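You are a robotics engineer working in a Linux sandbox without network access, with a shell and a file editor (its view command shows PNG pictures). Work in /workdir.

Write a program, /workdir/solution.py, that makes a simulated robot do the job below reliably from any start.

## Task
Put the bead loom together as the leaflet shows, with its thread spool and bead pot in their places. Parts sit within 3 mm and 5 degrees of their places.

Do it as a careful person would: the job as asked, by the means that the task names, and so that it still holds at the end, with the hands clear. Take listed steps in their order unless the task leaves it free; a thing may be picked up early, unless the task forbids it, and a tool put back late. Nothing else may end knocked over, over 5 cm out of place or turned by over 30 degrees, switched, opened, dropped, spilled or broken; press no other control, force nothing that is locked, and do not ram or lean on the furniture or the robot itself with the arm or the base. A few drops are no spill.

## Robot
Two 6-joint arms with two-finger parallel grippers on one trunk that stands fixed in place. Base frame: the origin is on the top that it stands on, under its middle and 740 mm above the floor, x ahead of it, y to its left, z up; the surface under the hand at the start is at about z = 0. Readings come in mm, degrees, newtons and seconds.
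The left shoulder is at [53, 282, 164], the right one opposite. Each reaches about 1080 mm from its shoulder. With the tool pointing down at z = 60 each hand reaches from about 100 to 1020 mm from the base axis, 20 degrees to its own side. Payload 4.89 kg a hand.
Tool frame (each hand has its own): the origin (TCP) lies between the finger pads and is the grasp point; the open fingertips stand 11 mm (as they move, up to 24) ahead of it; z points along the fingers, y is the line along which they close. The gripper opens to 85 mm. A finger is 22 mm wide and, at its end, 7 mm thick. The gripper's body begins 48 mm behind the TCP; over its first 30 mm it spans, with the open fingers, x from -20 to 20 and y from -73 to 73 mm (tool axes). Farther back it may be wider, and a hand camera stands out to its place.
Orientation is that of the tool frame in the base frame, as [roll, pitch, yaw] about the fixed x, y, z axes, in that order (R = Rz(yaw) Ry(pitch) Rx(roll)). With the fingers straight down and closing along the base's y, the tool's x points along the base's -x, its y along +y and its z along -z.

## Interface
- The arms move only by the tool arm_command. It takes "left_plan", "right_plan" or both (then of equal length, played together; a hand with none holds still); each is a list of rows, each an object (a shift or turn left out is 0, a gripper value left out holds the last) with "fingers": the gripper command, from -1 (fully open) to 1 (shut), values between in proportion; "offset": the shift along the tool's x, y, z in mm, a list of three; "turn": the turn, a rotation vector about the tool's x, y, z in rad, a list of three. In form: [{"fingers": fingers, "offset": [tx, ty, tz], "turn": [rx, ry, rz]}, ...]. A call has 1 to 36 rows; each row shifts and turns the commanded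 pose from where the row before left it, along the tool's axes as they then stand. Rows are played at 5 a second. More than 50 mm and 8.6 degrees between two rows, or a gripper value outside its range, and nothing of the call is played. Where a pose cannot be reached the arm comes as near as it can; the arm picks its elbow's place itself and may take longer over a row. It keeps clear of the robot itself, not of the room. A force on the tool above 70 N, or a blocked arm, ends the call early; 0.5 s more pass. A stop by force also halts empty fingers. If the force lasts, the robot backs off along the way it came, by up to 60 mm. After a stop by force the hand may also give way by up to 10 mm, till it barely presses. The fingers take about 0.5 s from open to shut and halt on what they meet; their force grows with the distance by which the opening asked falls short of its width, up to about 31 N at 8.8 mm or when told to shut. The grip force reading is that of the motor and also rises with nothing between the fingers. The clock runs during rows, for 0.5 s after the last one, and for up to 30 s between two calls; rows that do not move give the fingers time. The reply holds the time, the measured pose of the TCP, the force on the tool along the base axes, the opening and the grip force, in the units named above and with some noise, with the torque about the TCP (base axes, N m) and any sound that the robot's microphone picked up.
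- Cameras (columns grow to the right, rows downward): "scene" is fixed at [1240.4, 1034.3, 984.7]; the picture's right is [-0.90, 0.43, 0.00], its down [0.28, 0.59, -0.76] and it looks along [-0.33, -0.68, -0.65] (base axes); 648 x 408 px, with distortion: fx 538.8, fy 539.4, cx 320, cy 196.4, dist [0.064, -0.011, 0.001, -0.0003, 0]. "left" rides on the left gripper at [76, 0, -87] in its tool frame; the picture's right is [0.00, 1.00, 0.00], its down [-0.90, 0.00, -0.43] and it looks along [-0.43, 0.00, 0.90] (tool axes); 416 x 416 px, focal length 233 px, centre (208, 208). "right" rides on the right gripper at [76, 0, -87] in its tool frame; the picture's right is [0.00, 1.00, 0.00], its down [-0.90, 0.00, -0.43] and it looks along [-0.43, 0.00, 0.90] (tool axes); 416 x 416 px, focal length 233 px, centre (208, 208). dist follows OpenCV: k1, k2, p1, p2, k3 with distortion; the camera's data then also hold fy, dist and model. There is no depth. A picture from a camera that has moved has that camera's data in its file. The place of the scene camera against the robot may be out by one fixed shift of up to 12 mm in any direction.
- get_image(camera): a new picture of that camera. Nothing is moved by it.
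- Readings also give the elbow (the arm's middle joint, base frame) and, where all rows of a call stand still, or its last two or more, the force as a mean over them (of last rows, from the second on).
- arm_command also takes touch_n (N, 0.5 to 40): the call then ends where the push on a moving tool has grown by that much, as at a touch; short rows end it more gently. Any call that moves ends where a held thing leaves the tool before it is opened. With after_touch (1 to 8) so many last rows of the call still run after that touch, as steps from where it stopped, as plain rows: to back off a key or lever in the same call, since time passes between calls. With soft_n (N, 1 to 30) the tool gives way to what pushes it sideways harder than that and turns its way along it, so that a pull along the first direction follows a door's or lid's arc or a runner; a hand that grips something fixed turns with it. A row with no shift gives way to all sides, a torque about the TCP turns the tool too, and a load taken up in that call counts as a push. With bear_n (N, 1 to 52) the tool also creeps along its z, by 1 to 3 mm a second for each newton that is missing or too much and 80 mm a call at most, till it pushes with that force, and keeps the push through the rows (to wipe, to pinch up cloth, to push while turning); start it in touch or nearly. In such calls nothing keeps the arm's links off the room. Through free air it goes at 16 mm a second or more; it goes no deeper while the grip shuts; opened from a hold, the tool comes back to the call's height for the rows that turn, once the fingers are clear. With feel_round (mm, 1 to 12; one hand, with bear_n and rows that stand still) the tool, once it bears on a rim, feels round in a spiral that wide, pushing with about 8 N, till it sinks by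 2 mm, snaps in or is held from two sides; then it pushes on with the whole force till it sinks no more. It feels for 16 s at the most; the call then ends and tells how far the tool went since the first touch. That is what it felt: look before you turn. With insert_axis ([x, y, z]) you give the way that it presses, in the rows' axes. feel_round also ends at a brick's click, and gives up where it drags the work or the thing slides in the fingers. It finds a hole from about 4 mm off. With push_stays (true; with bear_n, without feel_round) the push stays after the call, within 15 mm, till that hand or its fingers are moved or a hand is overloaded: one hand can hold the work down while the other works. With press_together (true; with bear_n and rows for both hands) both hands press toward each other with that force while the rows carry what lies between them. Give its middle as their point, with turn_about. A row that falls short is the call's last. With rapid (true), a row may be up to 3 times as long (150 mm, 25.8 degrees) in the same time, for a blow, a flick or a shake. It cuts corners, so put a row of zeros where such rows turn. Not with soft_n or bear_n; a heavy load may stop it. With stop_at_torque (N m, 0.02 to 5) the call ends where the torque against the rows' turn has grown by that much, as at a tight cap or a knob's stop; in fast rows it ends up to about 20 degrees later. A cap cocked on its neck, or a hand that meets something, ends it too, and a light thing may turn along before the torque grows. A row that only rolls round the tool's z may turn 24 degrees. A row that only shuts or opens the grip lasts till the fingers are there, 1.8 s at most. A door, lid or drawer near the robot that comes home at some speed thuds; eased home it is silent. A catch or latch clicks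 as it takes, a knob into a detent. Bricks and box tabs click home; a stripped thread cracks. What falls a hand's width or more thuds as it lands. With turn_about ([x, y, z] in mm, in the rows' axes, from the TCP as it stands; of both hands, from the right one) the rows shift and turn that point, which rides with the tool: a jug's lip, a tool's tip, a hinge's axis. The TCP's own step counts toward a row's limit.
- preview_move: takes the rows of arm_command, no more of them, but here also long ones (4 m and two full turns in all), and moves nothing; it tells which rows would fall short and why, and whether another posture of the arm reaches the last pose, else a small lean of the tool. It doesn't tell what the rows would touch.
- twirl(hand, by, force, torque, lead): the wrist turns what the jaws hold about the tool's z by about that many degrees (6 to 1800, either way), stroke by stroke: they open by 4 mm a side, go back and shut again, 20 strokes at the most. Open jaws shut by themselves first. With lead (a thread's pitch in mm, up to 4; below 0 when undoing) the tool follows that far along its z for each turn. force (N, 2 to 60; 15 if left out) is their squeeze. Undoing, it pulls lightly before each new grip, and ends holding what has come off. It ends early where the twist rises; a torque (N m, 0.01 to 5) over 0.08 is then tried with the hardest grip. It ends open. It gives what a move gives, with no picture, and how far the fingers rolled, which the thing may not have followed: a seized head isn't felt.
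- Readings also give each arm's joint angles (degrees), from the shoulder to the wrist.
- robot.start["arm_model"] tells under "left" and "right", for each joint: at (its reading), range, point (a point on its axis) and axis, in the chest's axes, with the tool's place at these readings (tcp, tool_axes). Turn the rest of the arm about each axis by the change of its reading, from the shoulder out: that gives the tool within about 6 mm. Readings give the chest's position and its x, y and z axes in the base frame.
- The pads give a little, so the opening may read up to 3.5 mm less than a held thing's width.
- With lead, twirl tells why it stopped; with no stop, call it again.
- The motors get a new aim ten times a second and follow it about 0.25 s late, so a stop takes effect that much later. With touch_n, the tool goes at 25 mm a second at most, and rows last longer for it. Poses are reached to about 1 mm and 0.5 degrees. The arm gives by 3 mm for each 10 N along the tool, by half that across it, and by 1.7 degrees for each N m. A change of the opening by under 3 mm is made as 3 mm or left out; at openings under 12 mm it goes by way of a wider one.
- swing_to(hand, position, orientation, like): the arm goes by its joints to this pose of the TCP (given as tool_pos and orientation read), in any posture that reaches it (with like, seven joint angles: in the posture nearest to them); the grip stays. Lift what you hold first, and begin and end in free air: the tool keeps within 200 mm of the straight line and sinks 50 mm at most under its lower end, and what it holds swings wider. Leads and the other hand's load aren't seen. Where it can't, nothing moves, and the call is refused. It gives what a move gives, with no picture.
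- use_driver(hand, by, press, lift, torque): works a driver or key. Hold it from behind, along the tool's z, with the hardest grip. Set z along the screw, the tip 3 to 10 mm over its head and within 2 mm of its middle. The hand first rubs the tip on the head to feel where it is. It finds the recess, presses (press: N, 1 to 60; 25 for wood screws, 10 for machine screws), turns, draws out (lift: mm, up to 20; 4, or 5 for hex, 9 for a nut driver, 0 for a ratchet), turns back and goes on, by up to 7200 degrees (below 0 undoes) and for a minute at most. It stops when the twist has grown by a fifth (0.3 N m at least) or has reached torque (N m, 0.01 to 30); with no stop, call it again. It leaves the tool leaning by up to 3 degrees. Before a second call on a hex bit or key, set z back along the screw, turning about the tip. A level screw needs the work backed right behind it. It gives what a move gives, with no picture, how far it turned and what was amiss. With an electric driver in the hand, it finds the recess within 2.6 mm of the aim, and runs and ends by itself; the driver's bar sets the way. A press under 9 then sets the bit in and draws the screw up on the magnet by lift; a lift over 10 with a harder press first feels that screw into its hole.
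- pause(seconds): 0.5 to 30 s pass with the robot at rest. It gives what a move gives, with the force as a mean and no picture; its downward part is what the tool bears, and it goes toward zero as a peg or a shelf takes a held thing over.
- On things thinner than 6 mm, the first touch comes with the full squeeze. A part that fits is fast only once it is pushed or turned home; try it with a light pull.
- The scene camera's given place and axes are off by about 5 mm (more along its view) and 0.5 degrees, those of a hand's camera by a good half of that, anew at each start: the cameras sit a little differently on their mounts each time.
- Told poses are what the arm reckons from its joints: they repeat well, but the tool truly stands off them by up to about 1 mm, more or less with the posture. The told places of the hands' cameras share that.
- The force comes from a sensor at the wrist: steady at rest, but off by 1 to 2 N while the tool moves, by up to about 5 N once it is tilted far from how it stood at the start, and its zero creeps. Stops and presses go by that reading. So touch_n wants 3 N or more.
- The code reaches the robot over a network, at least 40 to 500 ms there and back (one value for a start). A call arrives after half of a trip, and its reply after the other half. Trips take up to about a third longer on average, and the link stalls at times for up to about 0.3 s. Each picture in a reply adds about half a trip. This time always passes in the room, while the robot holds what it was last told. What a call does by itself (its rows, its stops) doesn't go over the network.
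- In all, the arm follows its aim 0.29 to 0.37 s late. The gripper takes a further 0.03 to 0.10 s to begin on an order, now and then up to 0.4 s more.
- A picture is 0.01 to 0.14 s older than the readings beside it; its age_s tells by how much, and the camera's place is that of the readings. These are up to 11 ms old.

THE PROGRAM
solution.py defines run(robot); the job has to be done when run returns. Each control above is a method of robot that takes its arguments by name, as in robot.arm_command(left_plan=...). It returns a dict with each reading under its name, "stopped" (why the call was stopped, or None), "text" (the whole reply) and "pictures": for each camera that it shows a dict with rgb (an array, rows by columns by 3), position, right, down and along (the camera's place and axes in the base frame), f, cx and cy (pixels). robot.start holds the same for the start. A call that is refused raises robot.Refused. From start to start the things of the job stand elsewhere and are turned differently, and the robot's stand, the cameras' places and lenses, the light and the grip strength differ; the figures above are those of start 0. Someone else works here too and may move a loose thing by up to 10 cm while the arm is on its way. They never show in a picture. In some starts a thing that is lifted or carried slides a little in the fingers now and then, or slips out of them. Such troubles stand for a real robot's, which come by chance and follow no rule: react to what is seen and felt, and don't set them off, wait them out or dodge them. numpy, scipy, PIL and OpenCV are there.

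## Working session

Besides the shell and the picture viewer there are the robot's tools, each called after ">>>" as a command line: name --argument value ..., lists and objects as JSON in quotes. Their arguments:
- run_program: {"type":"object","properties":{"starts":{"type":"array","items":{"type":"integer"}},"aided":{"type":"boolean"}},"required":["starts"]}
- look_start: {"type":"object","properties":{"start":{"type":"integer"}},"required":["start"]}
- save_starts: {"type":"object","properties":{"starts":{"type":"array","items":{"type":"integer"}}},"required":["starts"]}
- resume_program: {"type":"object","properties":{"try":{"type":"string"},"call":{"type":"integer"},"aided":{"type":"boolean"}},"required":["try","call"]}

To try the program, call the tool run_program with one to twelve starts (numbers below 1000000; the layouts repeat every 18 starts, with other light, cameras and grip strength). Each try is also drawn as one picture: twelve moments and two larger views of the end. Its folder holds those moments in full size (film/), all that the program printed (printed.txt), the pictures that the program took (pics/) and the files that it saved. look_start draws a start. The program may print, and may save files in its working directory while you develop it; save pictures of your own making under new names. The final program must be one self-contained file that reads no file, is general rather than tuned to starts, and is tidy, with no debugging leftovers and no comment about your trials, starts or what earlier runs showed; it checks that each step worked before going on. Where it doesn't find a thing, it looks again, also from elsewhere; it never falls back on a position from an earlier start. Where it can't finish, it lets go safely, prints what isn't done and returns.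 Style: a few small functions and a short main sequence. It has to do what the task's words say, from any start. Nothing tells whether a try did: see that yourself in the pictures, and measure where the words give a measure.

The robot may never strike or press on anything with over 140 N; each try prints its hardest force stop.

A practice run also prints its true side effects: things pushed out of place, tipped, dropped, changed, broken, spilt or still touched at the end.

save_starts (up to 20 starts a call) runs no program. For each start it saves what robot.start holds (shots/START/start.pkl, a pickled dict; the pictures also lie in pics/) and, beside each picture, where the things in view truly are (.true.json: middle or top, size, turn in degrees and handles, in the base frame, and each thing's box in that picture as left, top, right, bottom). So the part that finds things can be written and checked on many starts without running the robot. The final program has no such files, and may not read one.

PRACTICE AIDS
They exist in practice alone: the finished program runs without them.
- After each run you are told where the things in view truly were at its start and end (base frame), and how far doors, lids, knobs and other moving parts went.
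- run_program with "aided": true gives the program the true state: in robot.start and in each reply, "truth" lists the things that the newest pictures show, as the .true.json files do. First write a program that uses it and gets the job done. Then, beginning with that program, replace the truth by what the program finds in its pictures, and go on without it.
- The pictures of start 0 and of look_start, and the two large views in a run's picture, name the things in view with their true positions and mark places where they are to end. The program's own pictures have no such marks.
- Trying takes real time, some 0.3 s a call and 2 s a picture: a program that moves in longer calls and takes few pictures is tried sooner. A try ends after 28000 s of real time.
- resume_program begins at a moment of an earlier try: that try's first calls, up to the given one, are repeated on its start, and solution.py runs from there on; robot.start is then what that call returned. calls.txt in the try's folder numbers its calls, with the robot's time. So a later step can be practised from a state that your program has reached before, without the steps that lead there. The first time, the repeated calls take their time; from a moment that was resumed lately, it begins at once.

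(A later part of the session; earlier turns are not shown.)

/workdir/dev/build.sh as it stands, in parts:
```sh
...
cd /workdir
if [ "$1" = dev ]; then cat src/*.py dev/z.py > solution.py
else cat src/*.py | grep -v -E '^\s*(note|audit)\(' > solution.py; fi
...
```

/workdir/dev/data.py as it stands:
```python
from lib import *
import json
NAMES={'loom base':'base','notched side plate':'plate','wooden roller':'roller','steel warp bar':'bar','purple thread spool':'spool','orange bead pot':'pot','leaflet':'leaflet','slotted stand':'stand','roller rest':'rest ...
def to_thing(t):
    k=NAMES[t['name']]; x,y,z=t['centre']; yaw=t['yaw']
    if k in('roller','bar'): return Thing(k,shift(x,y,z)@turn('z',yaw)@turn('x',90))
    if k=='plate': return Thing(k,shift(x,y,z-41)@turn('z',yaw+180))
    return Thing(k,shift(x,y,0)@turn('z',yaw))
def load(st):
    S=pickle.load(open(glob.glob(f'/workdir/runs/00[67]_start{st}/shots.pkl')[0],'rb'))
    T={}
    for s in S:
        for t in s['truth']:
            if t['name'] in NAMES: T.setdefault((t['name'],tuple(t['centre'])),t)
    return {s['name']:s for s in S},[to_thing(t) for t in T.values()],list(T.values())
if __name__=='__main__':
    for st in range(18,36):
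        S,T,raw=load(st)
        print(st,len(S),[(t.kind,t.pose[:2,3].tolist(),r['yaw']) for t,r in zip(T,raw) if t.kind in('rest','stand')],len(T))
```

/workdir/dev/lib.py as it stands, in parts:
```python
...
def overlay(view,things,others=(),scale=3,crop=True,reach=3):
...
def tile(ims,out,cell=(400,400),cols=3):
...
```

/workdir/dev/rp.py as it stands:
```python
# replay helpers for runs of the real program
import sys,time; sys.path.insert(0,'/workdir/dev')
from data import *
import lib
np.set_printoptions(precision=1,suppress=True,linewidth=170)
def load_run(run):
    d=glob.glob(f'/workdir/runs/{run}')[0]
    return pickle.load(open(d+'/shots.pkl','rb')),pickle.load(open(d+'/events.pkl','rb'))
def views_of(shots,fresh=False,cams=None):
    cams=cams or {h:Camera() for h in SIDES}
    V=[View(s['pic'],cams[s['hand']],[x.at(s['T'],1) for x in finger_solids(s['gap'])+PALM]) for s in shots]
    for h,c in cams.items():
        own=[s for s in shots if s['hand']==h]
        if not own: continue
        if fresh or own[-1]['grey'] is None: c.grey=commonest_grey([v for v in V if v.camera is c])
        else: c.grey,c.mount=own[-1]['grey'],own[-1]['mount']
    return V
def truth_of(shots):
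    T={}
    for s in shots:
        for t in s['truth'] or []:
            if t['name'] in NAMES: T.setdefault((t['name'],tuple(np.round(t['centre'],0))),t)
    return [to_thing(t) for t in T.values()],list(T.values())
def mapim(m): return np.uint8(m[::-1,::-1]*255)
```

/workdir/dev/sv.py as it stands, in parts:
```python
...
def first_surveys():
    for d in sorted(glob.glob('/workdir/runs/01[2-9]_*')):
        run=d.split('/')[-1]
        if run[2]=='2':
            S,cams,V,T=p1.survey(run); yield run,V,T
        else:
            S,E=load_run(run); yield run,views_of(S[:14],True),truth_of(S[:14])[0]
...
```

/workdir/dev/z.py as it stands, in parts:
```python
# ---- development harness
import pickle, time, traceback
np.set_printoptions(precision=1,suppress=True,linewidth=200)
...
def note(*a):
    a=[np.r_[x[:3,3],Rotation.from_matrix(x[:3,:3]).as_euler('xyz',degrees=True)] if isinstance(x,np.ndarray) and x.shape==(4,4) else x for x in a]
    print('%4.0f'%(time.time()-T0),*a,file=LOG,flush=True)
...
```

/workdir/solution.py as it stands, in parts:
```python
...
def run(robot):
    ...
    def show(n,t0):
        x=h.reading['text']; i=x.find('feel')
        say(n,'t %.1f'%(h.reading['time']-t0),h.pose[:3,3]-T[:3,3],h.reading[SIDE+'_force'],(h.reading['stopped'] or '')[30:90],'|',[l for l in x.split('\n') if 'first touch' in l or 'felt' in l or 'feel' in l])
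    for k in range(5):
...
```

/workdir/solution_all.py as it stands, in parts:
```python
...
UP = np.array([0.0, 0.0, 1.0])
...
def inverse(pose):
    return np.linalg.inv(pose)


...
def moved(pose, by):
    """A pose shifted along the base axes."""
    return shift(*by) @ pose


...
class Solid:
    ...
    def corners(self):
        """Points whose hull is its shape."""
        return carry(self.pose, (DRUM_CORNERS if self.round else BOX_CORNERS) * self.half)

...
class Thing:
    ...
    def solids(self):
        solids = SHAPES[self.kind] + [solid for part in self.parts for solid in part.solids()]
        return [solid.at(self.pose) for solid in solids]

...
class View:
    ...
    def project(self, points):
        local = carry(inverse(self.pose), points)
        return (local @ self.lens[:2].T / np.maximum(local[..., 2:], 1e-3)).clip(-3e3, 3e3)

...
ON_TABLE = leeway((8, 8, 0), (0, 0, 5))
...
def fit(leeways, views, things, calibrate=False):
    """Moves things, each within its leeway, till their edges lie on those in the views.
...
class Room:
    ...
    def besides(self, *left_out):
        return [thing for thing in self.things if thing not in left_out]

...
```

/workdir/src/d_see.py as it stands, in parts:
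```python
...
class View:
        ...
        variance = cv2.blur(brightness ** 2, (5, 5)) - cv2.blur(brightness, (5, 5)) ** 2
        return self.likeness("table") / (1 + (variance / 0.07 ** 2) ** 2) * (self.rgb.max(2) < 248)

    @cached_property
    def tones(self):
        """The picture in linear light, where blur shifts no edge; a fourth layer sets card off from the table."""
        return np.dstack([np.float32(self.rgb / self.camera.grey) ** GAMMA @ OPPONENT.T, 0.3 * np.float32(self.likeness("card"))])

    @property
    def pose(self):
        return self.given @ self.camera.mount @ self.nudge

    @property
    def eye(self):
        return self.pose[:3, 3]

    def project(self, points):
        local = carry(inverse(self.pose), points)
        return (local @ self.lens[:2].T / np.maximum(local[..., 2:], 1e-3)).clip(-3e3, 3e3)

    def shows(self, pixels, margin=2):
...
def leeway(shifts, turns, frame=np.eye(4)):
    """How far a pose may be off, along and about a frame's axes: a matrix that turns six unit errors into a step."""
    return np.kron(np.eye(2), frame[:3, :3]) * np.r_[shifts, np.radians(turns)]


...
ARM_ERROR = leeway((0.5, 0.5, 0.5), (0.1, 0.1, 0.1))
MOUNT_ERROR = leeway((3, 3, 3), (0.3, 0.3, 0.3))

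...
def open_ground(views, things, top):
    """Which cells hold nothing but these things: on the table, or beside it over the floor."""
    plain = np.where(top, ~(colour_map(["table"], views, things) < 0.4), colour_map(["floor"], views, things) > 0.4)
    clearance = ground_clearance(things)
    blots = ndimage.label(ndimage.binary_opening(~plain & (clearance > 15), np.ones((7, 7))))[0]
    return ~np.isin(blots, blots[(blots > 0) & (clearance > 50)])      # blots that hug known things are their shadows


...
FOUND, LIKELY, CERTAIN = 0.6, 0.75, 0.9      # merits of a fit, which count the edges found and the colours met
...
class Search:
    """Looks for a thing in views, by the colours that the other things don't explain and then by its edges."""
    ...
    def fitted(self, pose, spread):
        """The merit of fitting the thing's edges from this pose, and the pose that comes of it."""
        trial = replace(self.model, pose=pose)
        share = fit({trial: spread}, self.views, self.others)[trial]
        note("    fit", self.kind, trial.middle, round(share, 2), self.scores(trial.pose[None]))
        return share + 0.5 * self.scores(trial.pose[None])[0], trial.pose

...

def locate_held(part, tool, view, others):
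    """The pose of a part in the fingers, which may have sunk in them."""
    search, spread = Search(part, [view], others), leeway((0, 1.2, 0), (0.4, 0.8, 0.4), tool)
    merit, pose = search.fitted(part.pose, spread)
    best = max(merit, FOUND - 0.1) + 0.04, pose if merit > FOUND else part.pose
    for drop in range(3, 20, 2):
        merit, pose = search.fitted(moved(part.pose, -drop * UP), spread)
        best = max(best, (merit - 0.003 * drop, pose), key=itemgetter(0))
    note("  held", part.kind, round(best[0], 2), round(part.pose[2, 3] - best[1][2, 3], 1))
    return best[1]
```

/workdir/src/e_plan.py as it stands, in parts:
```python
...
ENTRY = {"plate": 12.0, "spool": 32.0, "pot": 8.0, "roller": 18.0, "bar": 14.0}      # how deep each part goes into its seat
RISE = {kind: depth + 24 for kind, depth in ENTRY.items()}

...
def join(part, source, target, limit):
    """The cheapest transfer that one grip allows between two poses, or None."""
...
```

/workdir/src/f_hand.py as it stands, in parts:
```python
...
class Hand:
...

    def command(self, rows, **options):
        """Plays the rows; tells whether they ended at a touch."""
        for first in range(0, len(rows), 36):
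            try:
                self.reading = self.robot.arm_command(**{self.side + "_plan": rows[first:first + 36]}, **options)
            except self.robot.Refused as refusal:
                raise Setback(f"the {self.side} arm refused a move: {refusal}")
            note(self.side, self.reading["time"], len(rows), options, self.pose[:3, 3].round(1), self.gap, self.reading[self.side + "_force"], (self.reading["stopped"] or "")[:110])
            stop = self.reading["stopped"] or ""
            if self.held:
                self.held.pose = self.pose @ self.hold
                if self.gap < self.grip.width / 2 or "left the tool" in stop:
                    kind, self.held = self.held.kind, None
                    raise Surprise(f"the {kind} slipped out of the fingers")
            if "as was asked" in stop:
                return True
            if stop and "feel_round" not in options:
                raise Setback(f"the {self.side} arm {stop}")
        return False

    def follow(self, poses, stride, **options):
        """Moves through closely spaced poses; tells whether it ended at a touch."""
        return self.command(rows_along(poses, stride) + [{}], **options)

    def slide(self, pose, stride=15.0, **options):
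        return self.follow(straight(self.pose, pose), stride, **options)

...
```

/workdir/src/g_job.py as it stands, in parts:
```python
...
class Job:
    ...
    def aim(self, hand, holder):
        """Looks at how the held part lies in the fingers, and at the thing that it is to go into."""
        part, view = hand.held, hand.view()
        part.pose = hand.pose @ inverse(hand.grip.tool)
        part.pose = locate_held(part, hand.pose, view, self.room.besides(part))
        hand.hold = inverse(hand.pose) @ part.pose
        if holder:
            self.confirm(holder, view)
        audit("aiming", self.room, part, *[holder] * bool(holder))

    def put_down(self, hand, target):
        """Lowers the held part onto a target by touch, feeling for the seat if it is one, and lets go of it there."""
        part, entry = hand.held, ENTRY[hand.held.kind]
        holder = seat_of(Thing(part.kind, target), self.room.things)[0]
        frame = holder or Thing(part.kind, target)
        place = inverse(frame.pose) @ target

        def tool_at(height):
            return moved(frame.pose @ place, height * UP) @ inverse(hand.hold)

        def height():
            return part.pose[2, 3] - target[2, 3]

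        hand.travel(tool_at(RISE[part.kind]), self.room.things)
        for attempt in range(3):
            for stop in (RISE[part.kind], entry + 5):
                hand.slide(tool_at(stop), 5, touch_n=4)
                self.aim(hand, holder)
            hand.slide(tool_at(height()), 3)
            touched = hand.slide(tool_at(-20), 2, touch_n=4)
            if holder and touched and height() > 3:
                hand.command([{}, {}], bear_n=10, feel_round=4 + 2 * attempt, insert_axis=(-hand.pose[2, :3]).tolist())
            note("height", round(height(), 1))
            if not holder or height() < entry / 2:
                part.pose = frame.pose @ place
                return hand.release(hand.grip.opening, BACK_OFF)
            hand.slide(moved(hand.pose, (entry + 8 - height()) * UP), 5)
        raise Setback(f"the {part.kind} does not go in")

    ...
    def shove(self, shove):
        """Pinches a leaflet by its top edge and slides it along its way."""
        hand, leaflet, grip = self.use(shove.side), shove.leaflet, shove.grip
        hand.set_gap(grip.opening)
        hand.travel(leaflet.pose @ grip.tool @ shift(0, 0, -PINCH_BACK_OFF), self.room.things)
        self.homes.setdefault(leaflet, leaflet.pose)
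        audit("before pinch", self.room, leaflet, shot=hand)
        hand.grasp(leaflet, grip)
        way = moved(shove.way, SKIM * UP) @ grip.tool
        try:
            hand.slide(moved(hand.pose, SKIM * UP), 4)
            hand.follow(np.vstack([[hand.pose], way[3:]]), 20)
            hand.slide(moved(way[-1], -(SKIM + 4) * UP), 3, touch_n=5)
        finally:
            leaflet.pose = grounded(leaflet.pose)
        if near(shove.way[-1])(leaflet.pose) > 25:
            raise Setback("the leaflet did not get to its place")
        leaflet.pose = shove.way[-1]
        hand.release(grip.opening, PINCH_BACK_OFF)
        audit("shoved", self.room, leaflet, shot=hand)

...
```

View /workdir/v/a.png

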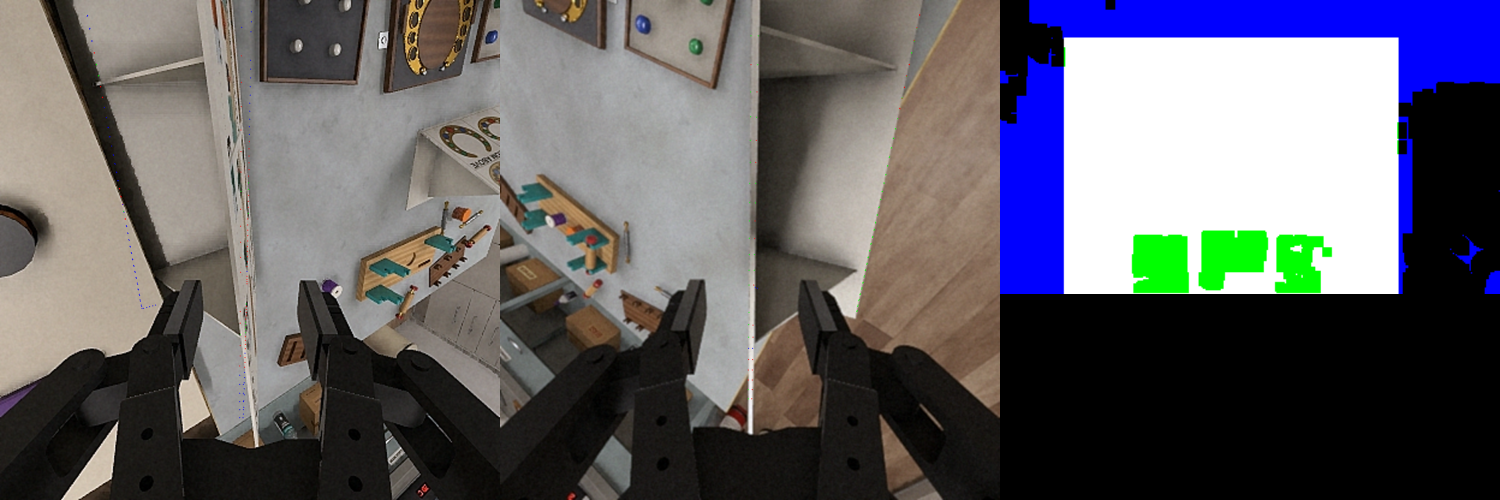

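```bash
cd /workdir; python3 - <<'E'
import re
def sub(f,a,b):
    s=open(f).read(); assert s.count(a)==1,(f,a,s.count(a)); open(f,'w').write(s.replace(a,b))
f='src/d_see.py'
sub(f,"leeway((3, 3, 3), (0.3, 0.3, 0.3))","leeway((2.5, 2.5, 5), (0.3, 0.3, 0.3))")
sub(f,"""    return ~np.isin(blots, blots[(blots > 0) & (clearance > 50)])      # blots that hug known things are their shadows
""","""    free = ~np.isin(blots, blots[(blots > 0) & (clearance > 50)])      # blots that hug known things are their shadows
    return free & top | ndimage.binary_opening(free & ~top, np.ones((21, 21)))      # a chink beside the table is no room
""")
s=open(f).read(); i=s.index("def locate_held")
s=s[:i]+'''def locate_held(part, tool, view, others):
    """The merit and pose of the best fit for a part between the pads of this tool."""
    return Search(part, [view], others).fitted(part.pose, leeway((0, 1.2, 0), (0.4, 0.8, 0.4), tool))
'''
open(f,'w').write(s)
f='src/g_job.py'
sub(f,"""        part.pose = locate_held(part, hand.pose, view, self.room.besides(part))
        hand.hold = inverse(hand.pose) @ part.pose
""","""        merit, pose = locate_held(part, hand.pose, view, self.room.besides(part))
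        if merit > FOUND:
            part.pose = pose
        hand.hold = inverse(hand.pose) @ part.pose
""")
sub(f,'''    def put_down(self''','''    def is_down(self, hand, height):
        """Whether the held part is in its seat with the hand this far above its place, as it may slide in the fingers."""
        if height < LOWEST_RIM:
            return True
        part, view = hand.held, hand.view()
        seated, *above = (locate_held(Thing(part.kind, moved(part.pose, -slid * UP)), hand.pose, view, self.room.besides(part))[0]
                          for slid in (height, max(height - ENTRY[part.kind], 0), 0))
        note("  is_down", round(seated, 2), above)
        return seated > max(above)

    def put_down(self''')
sub(f,"""            touched = hand.slide(tool_at(-20), 2, touch_n=4)
            if holder and touched and height() > 3:
                hand.command([{}, {}], bear_n=10, feel_round=4 + 2 * attempt, insert_axis=(-hand.pose[2, :3]).tolist())
            note("height", round(height(), 1))
            if not holder or height() < entry / 2:
""","""            hand.slide(tool_at(-8), 2, touch_n=4)
            note("first touch", round(height(), 1))
            if holder and height() > 3:      # a harder press would turn the part in the fingers
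                hand.command([{}, {}], bear_n=3 + attempt, feel_round=4 + 2 * attempt, insert_axis=(-hand.pose[2, :3]).tolist())
            note("height", round(height(), 1))
            if not holder or self.is_down(hand, height()):
                self.room.in_doubt |= height() > 3
""")
sub(f,"""            hand.follow(np.vstack([[hand.pose], way[3:]]), 20)
""","""            hand.follow(np.vstack([[hand.pose], way[3:]]), 20)
            self.room.in_doubt |= hand.side_load > 4
""")
sub('src/e_plan.py',"RISE = {","LOWEST_RIM = 8.0\nRISE = {")
sub('src/f_hand.py','''    def command(self''','''    @property
    def side_load(self):
        return np.hypot(*self.reading[self.side + "_force"][:2])

    def command(self''')
sub('dev/z.py',"import pickle, time, traceback","import pickle, time, traceback, warnings\nwarnings.filterwarnings('ignore','Gimbal')")
E
cat > dev/lg.py <<'E'
#!/usr/bin/env python3
# compact log view: lg.py run-glob [v]
import sys,re,glob
for d in sorted(glob.glob('/workdir/runs/'+sys.argv[1])):
    out=[]; L=open(d+'/log.txt').read().split('\n'); V=len(sys.argv)>2
    for l in L:
        w=l.split()
        if 'PLAN' in l:
            l=re.sub(r'np.float64|array','',l); m=re.search(r"PLAN (\w+) \('(\w+)', \(([\d.]+)\)",l)
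            out.append('\n%s %s'%(w[0],'%s %s %s'%(m[1],m[2][0],m[3]) if m else l[10:40])+('' if l.rstrip().endswith('[]') else ' +shove%d'%(l.count("('")-1)))
        elif 'AUDIT' in l:
            bad=[x for x in w[2:] if '!!' in x or (V and ':' in x and 'survey' not in l) or re.search(r't\d+',x) and ':' in x and int(re.search(r't(\d+)',x.split('/')[1])[1])>4]
            if 'MISSING' in l: bad.append(l[l.index('MISSING'):])
            if bad or 'survey' in l: out.append(('\n%s '%w[0] if 'survey' in l else '')+'[%s %s]'%(w[2] if w[2]!='before' else w[3],' '.join(bad)))
        elif 'first touch' in l[:18]: out.append('f'+w[-1])
        elif w[1:2]==['height']: out.append('h'+w[-1])
        elif 'SETBACK' in l or 'is_down' in l or 'Error' in l or w[1:2]==['END']: out.append('<'+re.sub(r'np.float\d+|\d{4,}(?=\))','',' '.join(w))+'>')
    s=' '.join(out); s=re.sub(r'f(\S+) h\1( |$)',r'h\1 ',s)
    print('=====',d.split('/')[-1],s.replace(' \n','\n') if V else s.replace(' \n',' | '))
E
chmod +x dev/lg.py; dev/lg.py '014*'; dev/build.sh dev
```

```text
===== 014_start66 
90 [survey ] | 92 plate r 0.3 h-1.5 | 132 plate r 0.3 h-2.9 | 159 plate r 2.5 h0.9 | 193 plate r 4.1 +shove1 [shoved leaflet:-13.9,10.1,0.0/-7.0!!] | 210 plate r 4.1 h4.6 [released plate:-0.3,7.5,-5.0/-0.7t10!!] | 259 spool r 0.0 h-1.1 | 288 pot l 2.4 <298 SETBACK the fingers did not shut on the pot> | 350 [survey plate:-0.5,0.7,0.4/0.6t10] | 353 plate l 0.1 [grip plate:-0.2,-0.3,2.6/0.3t10] h7.0 [aiming plate:-0.3,-0.1,-14.0/-0.2t12!!] [aiming plate:0.1,0.1,0.8/-0.2t11] h6.6 [aiming plate:-0.7,-0.2,1.0/0.5t12] [aiming plate:-0.4,0.2,1.0/0.9t12] h6.1 [aiming plate:-0.1,-0.1,-0.6/0.0t24] [aiming plate:0.0,-0.2,-0.4/0.1t24] h12.3 <456 SETBACK the plate does not go in> | 516 [survey ] | 519 plate l 0.0 h0.9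 | 569 pot l 0.7 [aiming pot:1.8,0.2,-18.9/0.0!!] h-18.9 | 591 roller l 1.3 [aiming roller:1.3,0.5,-6.2/-0.2!!] h-5.0 | 614 roller l 2.9 +shove1 | 631 roller l 2.9 h0.8 | 660 bar l 3.7 h0.2 | 683 bar l 4.8 <691 SETBACK the bar slipped out of the fingers> | 732 [survey ] | 735 bar l 4.1 h0.8 | 819 [survey ] <823 END>
1720 solution.py
```

>>> run_program --starts '[72,73,74,75]' --aided true

```text
start 72: the program ran to its end; ended at 796 s after 313 calls; force stops 0; side effects: none; picture: runs/019_start72/film.png
truly, at the start (base frame, mm): loom base middle [843.0, -49.0, 26.0], turned 89.0 degrees; notched side plate middle [826.0, -400.0, 46.0], turned 17.0 degrees; notched side plate middle [813.0, -357.0, 46.0], turned 17.0 degrees; notched side plate middle [799.0, -313.0, 46.0], turned 17.0 degrees; notched side plate middle [785.0, -269.0, 46.0], turned 17.0 degrees; wooden roller middle [971.0, 188.0, 17.0], turned 125.0 degrees; steel warp bar middle [958.0, 419.0, 6.0], turned -43.0 degrees; wooden roller middle [739.0, -46.0, 11.0], turned -175.0 degrees; steel warp bar middle [790.0, 210.0, 6.0], turned -104.0 degrees; purple thread spool middle [999.0, -105.0, 19.0], turned -143.0 degrees; orange bead pot middle [710.0, 85.0, 18.0], turned 65.0 degrees; leaflet middle [554.0, 185.0, 133.0], turned -90.0 degrees; jump ring wire spool middle [400.0, -770.0, 75.0], turned -180.0 degrees; blue gemstone middle [308.0, 167.0, 13.0], turned -90.0 degrees; red gemstone middle [250.0, 222.0, 14.0], turned -90.0 degrees; large stone tray middle [250.0, 222.0, 6.0], turned -90.0 degrees
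truly, at the end (base frame, mm): loom base middle [842.0, -46.0, 26.0], turned 88.0 degrees; notched side plate middle [881.0, -160.0, 49.0], turned -92.0 degrees; notched side plate middle [797.0, -157.0, 49.0], turned -92.0 degrees; notched side plate middle [804.0, 67.0, 49.0], turned 88.0 degrees; notched side plate middle [888.0, 65.0, 49.0], turned 88.0 degrees; wooden roller middle [847.0, 80.0, 56.0], turned 88.0 degrees; steel warp bar middle [840.0, -142.0, 83.0], turned -92.0 degrees; wooden roller middle [840.0, -172.0, 56.0], turned 88.0 degrees; steel warp bar middle [846.0, 49.0, 83.0], turned -92.0 degrees; purple thread spool middle [841.0, -83.0, 39.0], turned 111.0 degrees; orange bead pot middle [844.0, -11.0, 30.0], turned -43.0 degrees; jump ring wire spool middle [400.0, -770.0, 75.0], turned -180.0 degrees
The loom is put together.

start 73: the program ran to its end; ended at 2903 s after 1082 calls; force stops 0; side effects: none; picture: runs/019_start73/film.png
truly, at the start (base frame, mm): loom base middle [772.0, 48.0, 26.0], turned -92.0 degrees; notched side plate middle [857.0, -290.0, 46.0], turned -11.0 degrees; notched side plate middle [866.0, -245.0, 46.0], turned -11.0 degrees; notched side plate middle [874.0, -200.0, 46.0], turned -11.0 degrees; notched side plate middle [883.0, -154.0, 46.0], turned -11.0 degrees; wooden roller middle [1028.0, 185.0, 11.0], turned 165.0 degrees; steel warp bar middle [915.0, 81.0, 6.0], turned 176.0 degrees; wooden roller middle [924.0, 238.0, 22.0], turned 89.0 degrees; steel warp bar middle [919.0, 380.0, 8.0], turned 46.0 degrees; purple thread spool middle [768.0, -259.0, 19.0], turned -132.0 degrees; orange bead pot middle [722.0, 256.0, 18.0], turned -24.0 degrees; leaflet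 middle [554.0, 185.0, 133.0], turned -90.0 degrees; jump ring wire spool middle [400.0, -770.0, 75.0], turned 180.0 degrees; green gemstone middle [308.0, 274.0, 12.0], turned -90.0 degrees; blue gemstone middle [308.0, 167.0, 13.0], turned -90.0 degrees; green gemstone middle [250.0, 277.0, 12.0], turned -90.0 degrees
truly, at the end (base frame, mm): loom base middle [771.0, 49.0, 26.0], turned -92.0 degrees; notched side plate middle [810.0, -64.0, 49.0], turned -92.0 degrees; notched side plate middle [726.0, -62.0, 49.0], turned -92.0 degrees; notched side plate middle [733.0, 162.0, 49.0], turned 88.0 degrees; notched side plate middle [817.0, 160.0, 49.0], turned 88.0 degrees; wooden roller middle [776.0, 175.0, 56.0], turned -92.0 degrees; steel warp bar middle [915.0, 81.0, 6.0], turned 176.0 degrees; wooden roller middle [924.0, 238.0, 22.0], turned 89.0 degrees; steel warp bar middle [919.0, 380.0, 8.0], turned 46.0 degrees; purple thread spool middle [772.0, 85.0, 39.0], turned -12.0 degrees; orange bead pot middle [770.0, 13.0, 30.0], turned -12.0 degrees; jump ring wire spool middle [400.0, -770.0, 75.0], turned 180.0 degrees
Setback: the roller is not where it should be.
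Setback: the roller is not where it should be.
Setback: the roller is not where it should be.
Setback: the roller is not where it should be.
Setback: the roller is not where it should be.
Setback: the roller is not where it should be.
Setback: the roller is not where it should be.
Not done: 1 x roller not in place; 2 x bar not in place

start 74: the program ran to its end; ended at 831 s after 339 calls; force stops 0; side effects: none; picture: runs/019_start74/film.png
truly, at the start (base frame, mm): loom base middle [870.0, 11.0, 26.0], turned 95.0 degrees; notched side plate middle [778.0, -358.0, 46.0], turned -23.0 degrees; notched side plate middle [796.0, -316.0, 46.0], turned -23.0 degrees; notched side plate middle [814.0, -274.0, 46.0], turned -23.0 degrees; notched side plate middle [831.0, -231.0, 46.0], turned -23.0 degrees; wooden roller middle [1016.0, 76.0, 11.0], turned 13.0 degrees; steel warp bar middle [682.0, 211.0, 6.0], turned -167.0 degrees; wooden roller middle [722.0, 72.0, 11.0], turned 25.0 degrees; steel warp bar middle [848.0, 190.0, 6.0], turned 75.0 degrees; purple thread spool middle [930.0, -363.0, 19.0], turned 145.0 degrees; orange bead pot middle [746.0, 256.0, 18.0], turned -80.0 degrees; leaflet middle [554.0, 235.0, 133.0], turned -90.0 degrees; leaflet middle [575.0, -221.0, 133.0], turned 93.0 degrees; slotted stand middle [805.0, -295.0, 8.0], turned 67.0 degrees; green gemstone middle [250.0, 216.0, 12.0], turned -90.0 degrees; red gemstone middle [250.0, 272.0, 14.0], turned -90.0 degrees
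truly, at the end (base frame, mm): loom base middle [871.0, 9.0, 26.0], turned 95.0 degrees; notched side plate middle [839.0, -107.0, 49.0], turned -85.0 degrees; notched side plate middle [923.0, -99.0, 49.0], turned -85.0 degrees; notched side plate middle [903.0, 124.0, 49.0], turned 95.0 degrees; notched side plate middle [819.0, 116.0, 49.0], turned 95.0 degrees; wooden roller middle [882.0, -118.0, 56.0], turned 95.0 degrees; steel warp bar middle [863.0, 103.0, 83.0], turned 95.0 degrees; wooden roller middle [859.0, 134.0, 56.0], turned -85.0 degrees; steel warp bar middle [880.0, -86.0, 83.0], turned 95.0 degrees; purple thread spool middle [874.0, -27.0, 39.0], turned 127.0 degrees; orange bead pot middle [867.0, 44.0, 30.0], turned 164.0 degrees; jump ring wire spool middle [400.0, -720.0, 75.0], turned 180.0 degrees
The loom is put together.

start 75: the program ran to its end; ended at 2948 s after 1145 calls; force stops 0; side effects: none; picture: runs/019_start75/film.png
truly, at the start (base frame, mm): loom base middle [843.0, -47.0, 26.0], turned 90.0 degrees; notched side plate middle [980.0, -391.0, 46.0], turned 34.0 degrees; notched side plate middle [955.0, -353.0, 46.0], turned 34.0 degrees; notched side plate middle [929.0, -315.0, 46.0], turned 34.0 degrees; notched side plate middle [903.0, -277.0, 46.0], turned 34.0 degrees; wooden roller middle [997.0, -39.0, 11.0], turned -103.0 degrees; steel warp bar middle [911.0, 202.0, 12.0], turned -176.0 degrees; wooden roller middle [747.0, 311.0, 11.0], turned -171.0 degrees; steel warp bar middle [939.0, 412.0, 6.0], turned 59.0 degrees; purple thread spool middle [764.0, -273.0, 19.0], turned -132.0 degrees; orange bead pot middle [769.0, 172.0, 18.0], turned 142.0 degrees; leaflet middle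 [554.0, 185.0, 133.0], turned -90.0 degrees; jump ring wire spool middle [400.0, -770.0, 75.0], turned 180.0 degrees; blue gemstone middle [308.0, 167.0, 13.0], turned -90.0 degrees; green gemstone middle [308.0, 274.0, 12.0], turned -90.0 degrees; red gemstone middle [250.0, 222.0, 14.0], turned -90.0 degrees
truly, at the end (base frame, mm): loom base middle [843.0, -47.0, 26.0], turned 91.0 degrees; notched side plate middle [884.0, 65.0, 49.0], turned 91.0 degrees; notched side plate middle [800.0, 64.0, 49.0], turned 90.0 degrees; notched side plate middle [886.0, -159.0, 49.0], turned -89.0 degrees; notched side plate middle [802.0, -160.0, 49.0], turned -89.0 degrees; wooden roller middle [843.0, -173.0, 56.0], turned -89.0 degrees; steel warp bar middle [911.0, 202.0, 12.0], turned -176.0 degrees; wooden roller middle [843.0, 78.0, 56.0], turned 90.0 degrees; steel warp bar middle [842.0, 48.0, 83.0], turned 91.0 degrees; purple thread spool middle [843.0, -83.0, 39.0], turned -33.0 degrees; orange bead pot middle [842.0, -11.0, 30.0], turned 90.0 degrees; jump ring wire spool middle [400.0, -770.0, 75.0], turned 180.0 degrees
Setback: the bar is not where it should be.
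Setback: the bar is not where it should be.
Setback: the bar is not where it should be.
Setback: the bar is not where it should be.
Setback: the bar is not where it should be.
Setback: the bar is not where it should be.
Setback: the bar is not where it should be.
Setback: the bar is not where it should be.
Setback: the bar is not where it should be.
Setback: the bar is not where it should be.
Setback: the bar is not where it should be.
Setback: the bar is not where it should be.
Setback: the bar is not where it should be.
Setback: the bar is not where it should be.
Setback: the bar is not where it should be.
Setback: the bar is not where it should be.
Setback: the bar is not where it should be.
Setback: the bar is not where it should be.
Setback: the bar is not where it should be.
Setback: the bar is not where it should be.
Not done: 1 x bar not in place
```

```bash
cd /workdir; dev/lg.py '019*'
```

```text
===== 019_start72 
170 [survey ] | 172 plate r 0.3 f11.3 h0.0 | 218 plate r 0.3 f10.6 h-0.3 | 253 plate r 0.6 f9.1 h0.3 | 285 plate r 3.5 +shove1 | 302 plate r 3.5 f12.5 h0.6 | 330 spool r 1.9 f30.3 h0.9 | 370 pot r 1.8 h0.5 | 394 roller r 1.7 h1.0 | 419 roller l 9.6 +shove1 | 437 roller l 9.6 h0.4 | 455 bar l 3.8 h1.2 | 478 bar l 8.7 h0.4 | 561 [survey ] <565 END>
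===== 019_start73 
162 [survey ] | 167 plate r 0.3 f10.5 h0.3 | 204 plate r 0.4 f9.8 h0.1 | 236 plate r 1.9 f10.6 h-0.0 | 268 plate r 1.2 +shove1 | 283 plate r 1.2 h2.5 | 310 spool r 0.3 h-0.2 | 334 pot l 2.1 h-0.4 | 359 roller l 3.0 <363 SETBACK the roller is not where it should be> | 425 [survey roller:5.3,1.0,-0.0/-0.4!!] | 428 roller l 3.3 <440 SETBACK the roller is not where it should be> | 516 [survey MISSING ['roller']] | 592 [survey roller:5.0,1.0,-0.0/-0.4!!] | 594 roller l 3.2 <603 SETBACK the roller is not where it should be> | 664 [survey MISSING ['roller']] | 736 [survey MISSING ['roller']] | 828 [survey ] | 831 roller l 3.2 <843 SETBACK the roller is not where it should be> | 894 [survey MISSING ['roller']] | 962 [survey MISSING ['roller']] | 1057 [survey ] | 1059 roller l 3.2 <1071 SETBACK the roller is not where it should be> | 1124 [survey MISSING ['roller']] | 1200 [survey MISSING ['roller']] | 1294 [survey MISSING ['roller']] | 1296 roller l 8.1 +shove1 [pinch MISSING ['roller']] [shoved MISSING ['roller']] | 1318 roller l 8.1 [grip MISSING ['roller']] [aiming MISSING ['roller']] [aiming MISSING ['roller']] h2.1 [released MISSING ['roller']] [pinch MISSING ['roller']] [shoved MISSING ['roller']] [pinch MISSING ['roller']] [shoved MISSING ['roller']] | 1408 [survey MISSING ['roller']] | 1475 [survey MISSING ['roller']] | 1563 [survey MISSING ['roller']] | 1614 [survey MISSING ['roller']] | 1690 [survey MISSING ['roller']] | 1785 [survey ] | 1797 roller l 1.2 +shove1 | 1813 roller l 1.2 <1816 SETBACK the roller is not where it should be> | 1883 [survey MISSING ['roller']] | 1963 [survey MISSING ['roller']] | 2049 [survey ] | 2051 roller l 1.1 <2066 SETBACK the roller is not where it should be> | 2122 [survey MISSING ['roller']] | 2196 [survey bar:3.6,-3.8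,-1.5/0.0!! MISSING ['roller']] | 2279 [survey MISSING ['roller']] [pinch MISSING ['roller']] [shoved MISSING ['roller']] | 2354 [survey MISSING ['roller']] | 2420 [survey MISSING ['roller']] | 2518 [survey ] <2528 END>
===== 019_start74 
166 [survey ] | 170 plate r 0.3 h1.3 | 205 plate r 1.6 +shove1 | 222 plate r 1.6 f11.0 h-0.1 | 255 plate r 3.8 f11.3 h0.8 | 279 plate r 5.1 +shove1 | 294 plate r 5.1 f12.1 h-0.2 | 319 spool r 0.3 f10.2 h0.0 | 350 pot l 0.1 f6.7 h0.3 | 380 roller l 1.3 h-0.3 | 402 roller l 9.0 h-0.0 | 429 bar l 3.7 f10.0 h10.1 <458 is_down 0.28 [(0.), (0.)]> h0.0 | 474 bar l 5.0 h1.5 | 559 [survey ] <562 END>
===== 019_start75 
167 [survey ] | 171 plate r 0.3 f12.4 h0.2 | 209 plate r 0.0 h1.0 | 236 plate r 0.6 f10.6 h1.1 | 272 plate r 2.4 +shove1 | 287 plate r 2.4 [aiming plate:-0.6,2.6,5.4/-0.4!!] [aiming plate:-1.0,2.7,4.7/-0.4!!] f5.2 h4.7 | 375 [survey ] | 378 spool r 0.3 f30.3 h1.4 | 414 pot r 1.3 [aiming pot:0.5,0.8,12.0/0.0!!] [aiming pot:1.2,1.0,12.2/0.0!!] f17.6 h12.8 <435 is_down 0.56 [(0.), (0.)]> | 500 [survey ] | 504 roller l 3.0 h0.6 | 528 roller r 6.2 h-0.2 | 555 bar l 3.7 h0.1 | 618 PLAN bar None [] | 679 [survey ] | 688 bar l 7.5 +shove1 | 705 bar l 7.5 <708 SETBACK the bar is not where it should be> | 744 [survey ] | 747 bar l 7.6 <756 SETBACK the bar is not where it should be> | 798 [survey ] | 802 bar l 6.6 <813 SETBACK the bar is not where it should be> | 852 [survey ] | 856 bar l 7.2 <866 SETBACK the bar is not where it should be> | 912 [survey ] | 916 bar l 7.4 <925 SETBACK the bar is not where it should be> | 962 [survey ] | 966 bar l 7.2 <974 SETBACK the bar is not where it should be> | 1013 [survey ] | 1017 bar l 7.3 <1026 SETBACK the bar is not where it should be> | 1063 [survey ] | 1067 bar l 7.3 <1077 SETBACK the bar is not where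 it should be> | 1124 [survey ] | 1128 bar l 8.6 <1139 SETBACK the bar is not where it should be> | 1184 [survey ] | 1189 bar l 7.2 <1198 SETBACK the bar is not where it should be> | 1238 [survey ] | 1242 bar l 6.5 <1252 SETBACK the bar is not where it should be> | 1297 [survey ] | 1301 bar l 6.8 <1311 SETBACK the bar is not where it should be> | 1360 [survey ] | 1364 bar l 7.0 <1374 SETBACK the bar is not where it should be> | 1423 [survey ] | 1427 bar l 6.9 <1437 SETBACK the bar is not where it should be> | 1471 [survey ] | 1475 bar l 6.2 <1483 SETBACK the bar is not where it should be> | 1533 [survey ] | 1537 bar l 6.8 <1547 SETBACK the bar is not where it should be> | 1581 [survey ] | 1585 bar l 6.9 <1593 SETBACK the bar is not where it should be> | 1628 [survey ] | 1632 bar l 6.9 <1641 SETBACK the bar is not where it should be> | 1683 [survey ] | 1750 PLAN bar None [] | 1810 [survey ] | 1820 bar l 6.2 +shove1 | 1836 bar l 6.2 <1838 SETBACK the bar is not where it should be> | 1885 [survey ] | 1889 bar l 6.1 <1900 SETBACK the bar is not where it should be> | 1955 [survey ] | 2024 [survey ] <2030 END>
```

```bash
cd /workdir; export OMP_NUM_THREADS=1; for r in 73 75; do grep -B12 -m1 "SETBACK" runs/019_start$r/log.txt | cut -c1-200; done; cat > /tmp/a.py <<'E'
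import sys,re; sys.path.insert(0,'/workdir/dev')
from rp import *
lib.note=lambda *a:None
ims=[]
for run,kind in(('019_start73','roller'),('019_start75','bar')):
    S,E=load_run(run); L=open(f'/workdir/runs/{run}/log.txt').read().split('\n')
    ks=[];k=0
    for l in L:
        m=re.search(r'shot (\d+)',l)
        if m:k=int(m[1])
        if 'SETBACK' in l: ks.append(k)
    print(ks)
    for k in ks[:3]:
        v=views_of(S[k:k+1])[0]; T=[Thing(*t) for t in S[k]['things']]
        print([(t['name'],t['centre'],t['yaw'],t['tilt'],t['foot_top_z']) for t in S[k]['truth'] if t['name'] in('wooden roller','steel warp bar','roller rest')][:5]) if k==ks[0] else 0
        ims.append(overlay(v,[t for t in T if t.kind==kind],T,crop=False,reach=4)[150:1000,200:1050])
tile(ims,'/workdir/v/a.png',(560,560),3)
E
python3 /tmp/a.py
```

```text
 359 ==== PLAN roller ('left', np.float64(3.0), array([923.5, 238.9,  22.4]), array([775.7, 176.8,  56. ]), array([ 0.2, -0.3, -0.9]), array([-0.2,  0.3, -1. ])) []
 360 left 406.4 2 {} [787.4  30.8 101.7] 35.7 [-0.9, -0.7, -0.4] 
 361 left 408.2 5 {} [773.3  34.  152.5] 35.7 [-0.8, -1.0, -0.4] 
 362 left 413.2 21 {} [900.  262.6 140.8] 35.7 [0.2, -0.6, -1.5] 
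 363 left 415.0 5 {} [911.2 263.8  91.6] 35.7 [-0.1, -0.3, -1.2] 
 363 shot 40
 363     fit roller [924.3 239.7  21.5] 0.78 [0.3]
 363     fit roller [924.3 239.7  21.5] 0.78 [0.3]
 363     fit roller [924.4 239.6  21.3] 0.8 [0.3]
 363     fit roller [919.  240.   22.2] 0.62 [0.1]
 363     fit roller [931.4 239.8  22.4] 0.59 [0.1]
 363   locate roller 0.52 [919.  240.   22.2  86.3  19.4  88.8]
 363 SETBACK the roller is not where it should be
 701 shot 99
 701 AUDIT shoved leaflet:-0.6,2.9,0.0/-0.2
 705 ==== PLAN bar ('left', np.float64(7.5), array([912.1, 200.4,   8.9]), array([ 843.5, -144.5,   82.5]), array([ 0. ,  0.2, -1. ]), array([ 0.2, -0.3, -0.9])) []
 706 left 905.7 2 {} [431.7 426.1 314.8] 26.1 [2.5, 1.8, 0.1] 
 707 left 909.9 17 {} [911.1 185.3  87.6] 26.1 [0.8, 1.4, 0.7] 
 708 shot 100
 708     fit bar [911.7 201.1   8.9] 0.4 [0.3]
 708     fit bar [911.7 201.1   8.9] 0.4 [0.3]
 708     fit bar [909.8 201.    9.7] 0.35 [0.3]
 708     fit bar [913.5 193.3   9.1] 0.23 [0.1]
 708     fit bar [911.8 209.    8.2] 0.06 [0.2]
 708   locate bar 0.52 [ 911.7  201.1    8.9   91.4  -23.7 -176.9]
 708 SETBACK the bar is not where it should be
[40, 55, 83, 125, 167, 300, 336]
[('wooden roller', [1028.0, 185.0, 11.0], 165.0, 0, [0.0, 23.0]), ('steel warp bar', [915.0, 81.0, 6.0], 176.0, 0, [0.0, 12.0]), ('wooden roller', [924.0, 238.0, 22.0], 89.0, 0, [11.0, 33.0]), ('steel warp bar', [919.0, 380.0, 8.0], 46.0, 3, [-1.0, 17.0]), ('roller rest', [924.0, 256.0, 12.0], 89.0, 0, [0.0, 24.0])]
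[100, 113, 126, 141, 156, 170, 185, 197, 212, 227, 241, 256, 271, 286, 299, 315, 329, 343, 377, 392]
[('wooden roller', [843.0, -173.0, 56.0], -89.0, 18, [42.0, 70.0]), ('steel warp bar', [911.0, 202.0, 12.0], -176.0, 0, [6.0, 18.0]), ('wooden roller', [843.0, 78.0, 56.0], 90.0, 10, [43.0, 69.0]), ('steel warp bar', [842.0, 48.0, 83.0], 91.0, 0, [77.0, 89.0]), ('roller rest', [942.0, 238.0, 12.0], 75.0, 0, [0.0, 24.0])]
```

View /workdir/v/a.png

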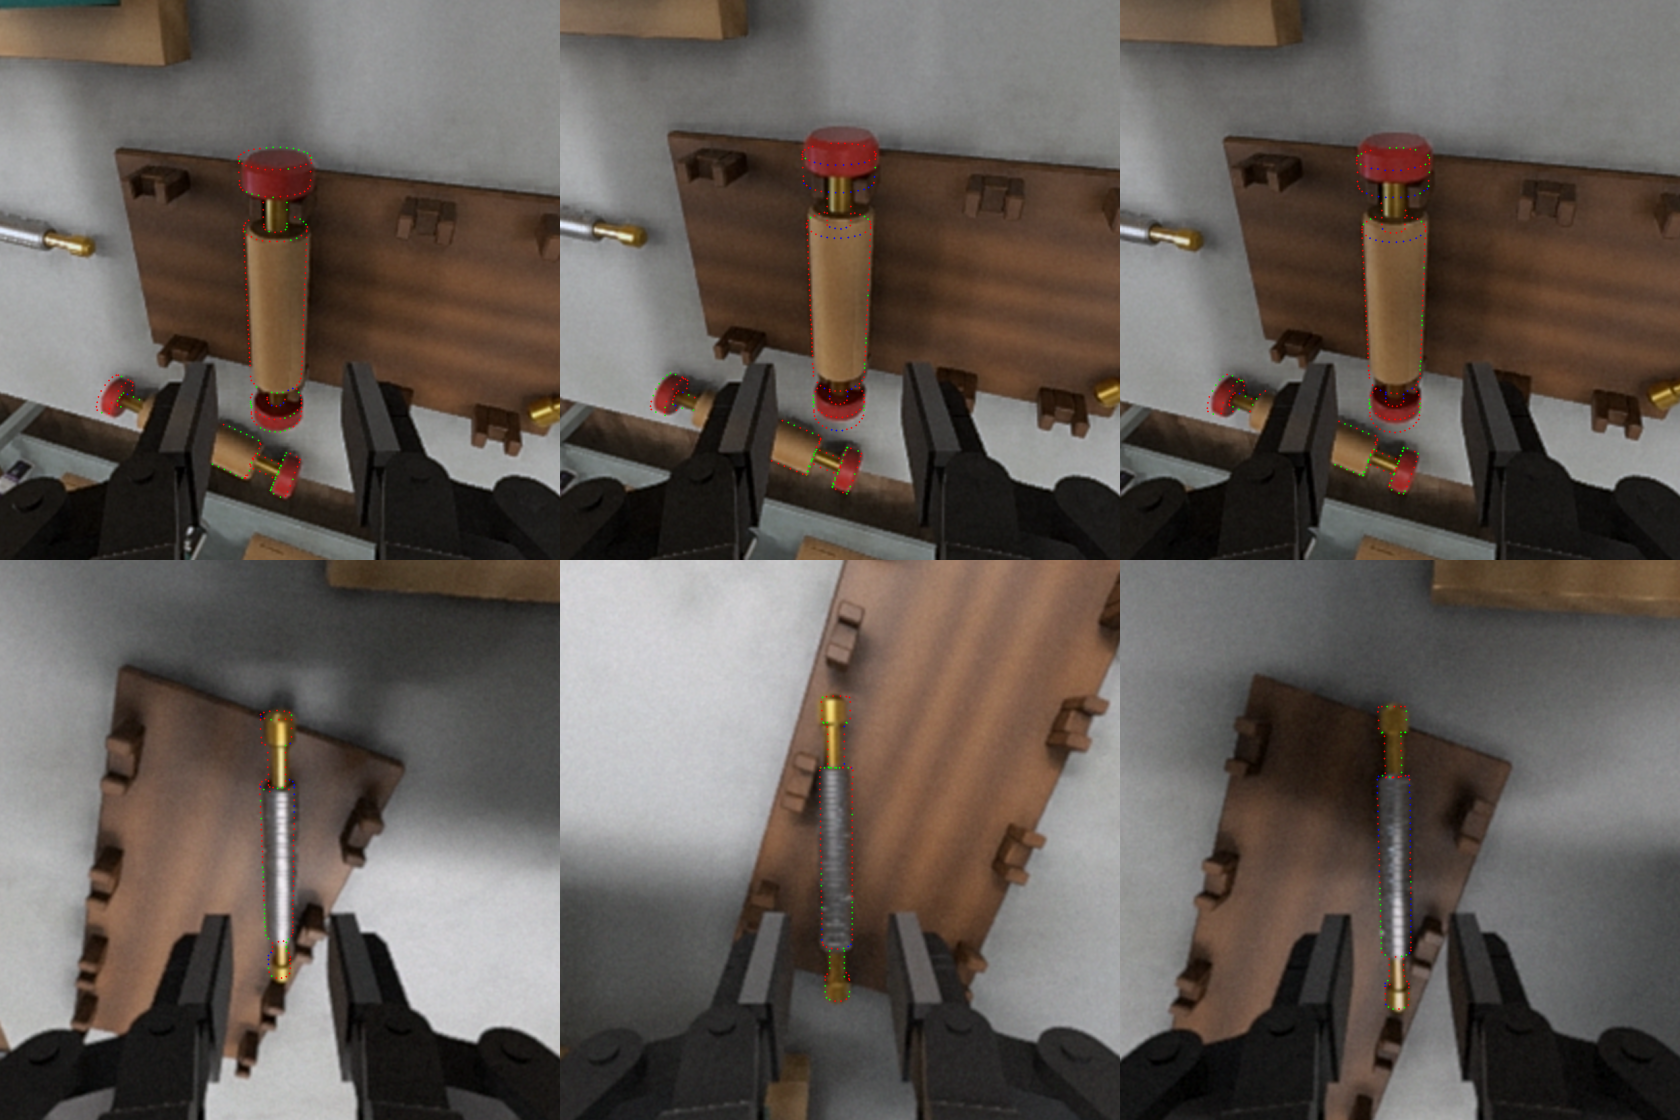

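```bash
cd /workdir; export OMP_NUM_THREADS=1; cat > /tmp/a.py <<'E'
import sys,re; sys.path.insert(0,'/workdir/dev')
from rp import *
lib.note=lambda *a:None
ims=[]
for run,k,cr in(('019_start73',40,(100,220,75,340)),('019_start75',113,(60,300,130,345))):
    S,E=load_run(run); v=views_of(S[k:k+1])[0]; T=[Thing(*t) for t in S[k]['things']]
    print([t for t in S[k]['truth'] if t['name']=='roller rest'])
    r=[t for t in T if t.kind=='rest'][0]; print(r.pose[:3,3]); fit({r:ON_TABLE},[v],T); print(r.pose[:3,3])
    im=overlay(v,[],T,crop=False,scale=6); im=np.uint8(np.clip(im*1.7,0,255))
    for s in r.solids():
        P=(v.project(s.corners())+.5)*6-.5
        for i in range(8):
            for j in range(i):
                if bin(i^j).count('1')==1: cv2.line(im,tuple(np.int32(P[i]).tolist()),tuple(np.int32(P[j]).tolist()),(255,255,0),1)
    ims.append(im[cr[0]*6:cr[1]*6,cr[2]*6:cr[3]*6])
cv2.imwrite('/workdir/v/a.png',ims[0]); cv2.imwrite('/workdir/v/b.png',cv2.resize(ims[1],None,fx=.7,fy=.7,interpolation=cv2.INTER_AREA))
E
python3 /tmp/a.py
```

```text
[{'name': 'roller rest', 'centre': [924.0, 256.0, 12.0], 'size': [188.0, 100.0, 24.0], 'yaw': 89.0, 'tilt': 0, 'foot_top_z': [0.0, 24.0]}]
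[924.6 256.7   0. ]
[925.  257.8   0. ]
[{'name': 'roller rest', 'centre': [942.0, 238.0, 12.0], 'size': [188.0, 100.0, 24.0], 'yaw': 75.0, 'tilt': 0, 'foot_top_z': [0.0, 24.0]}]
[942.9 235.9   0. ]
[943.3 236.3   0. ]
```

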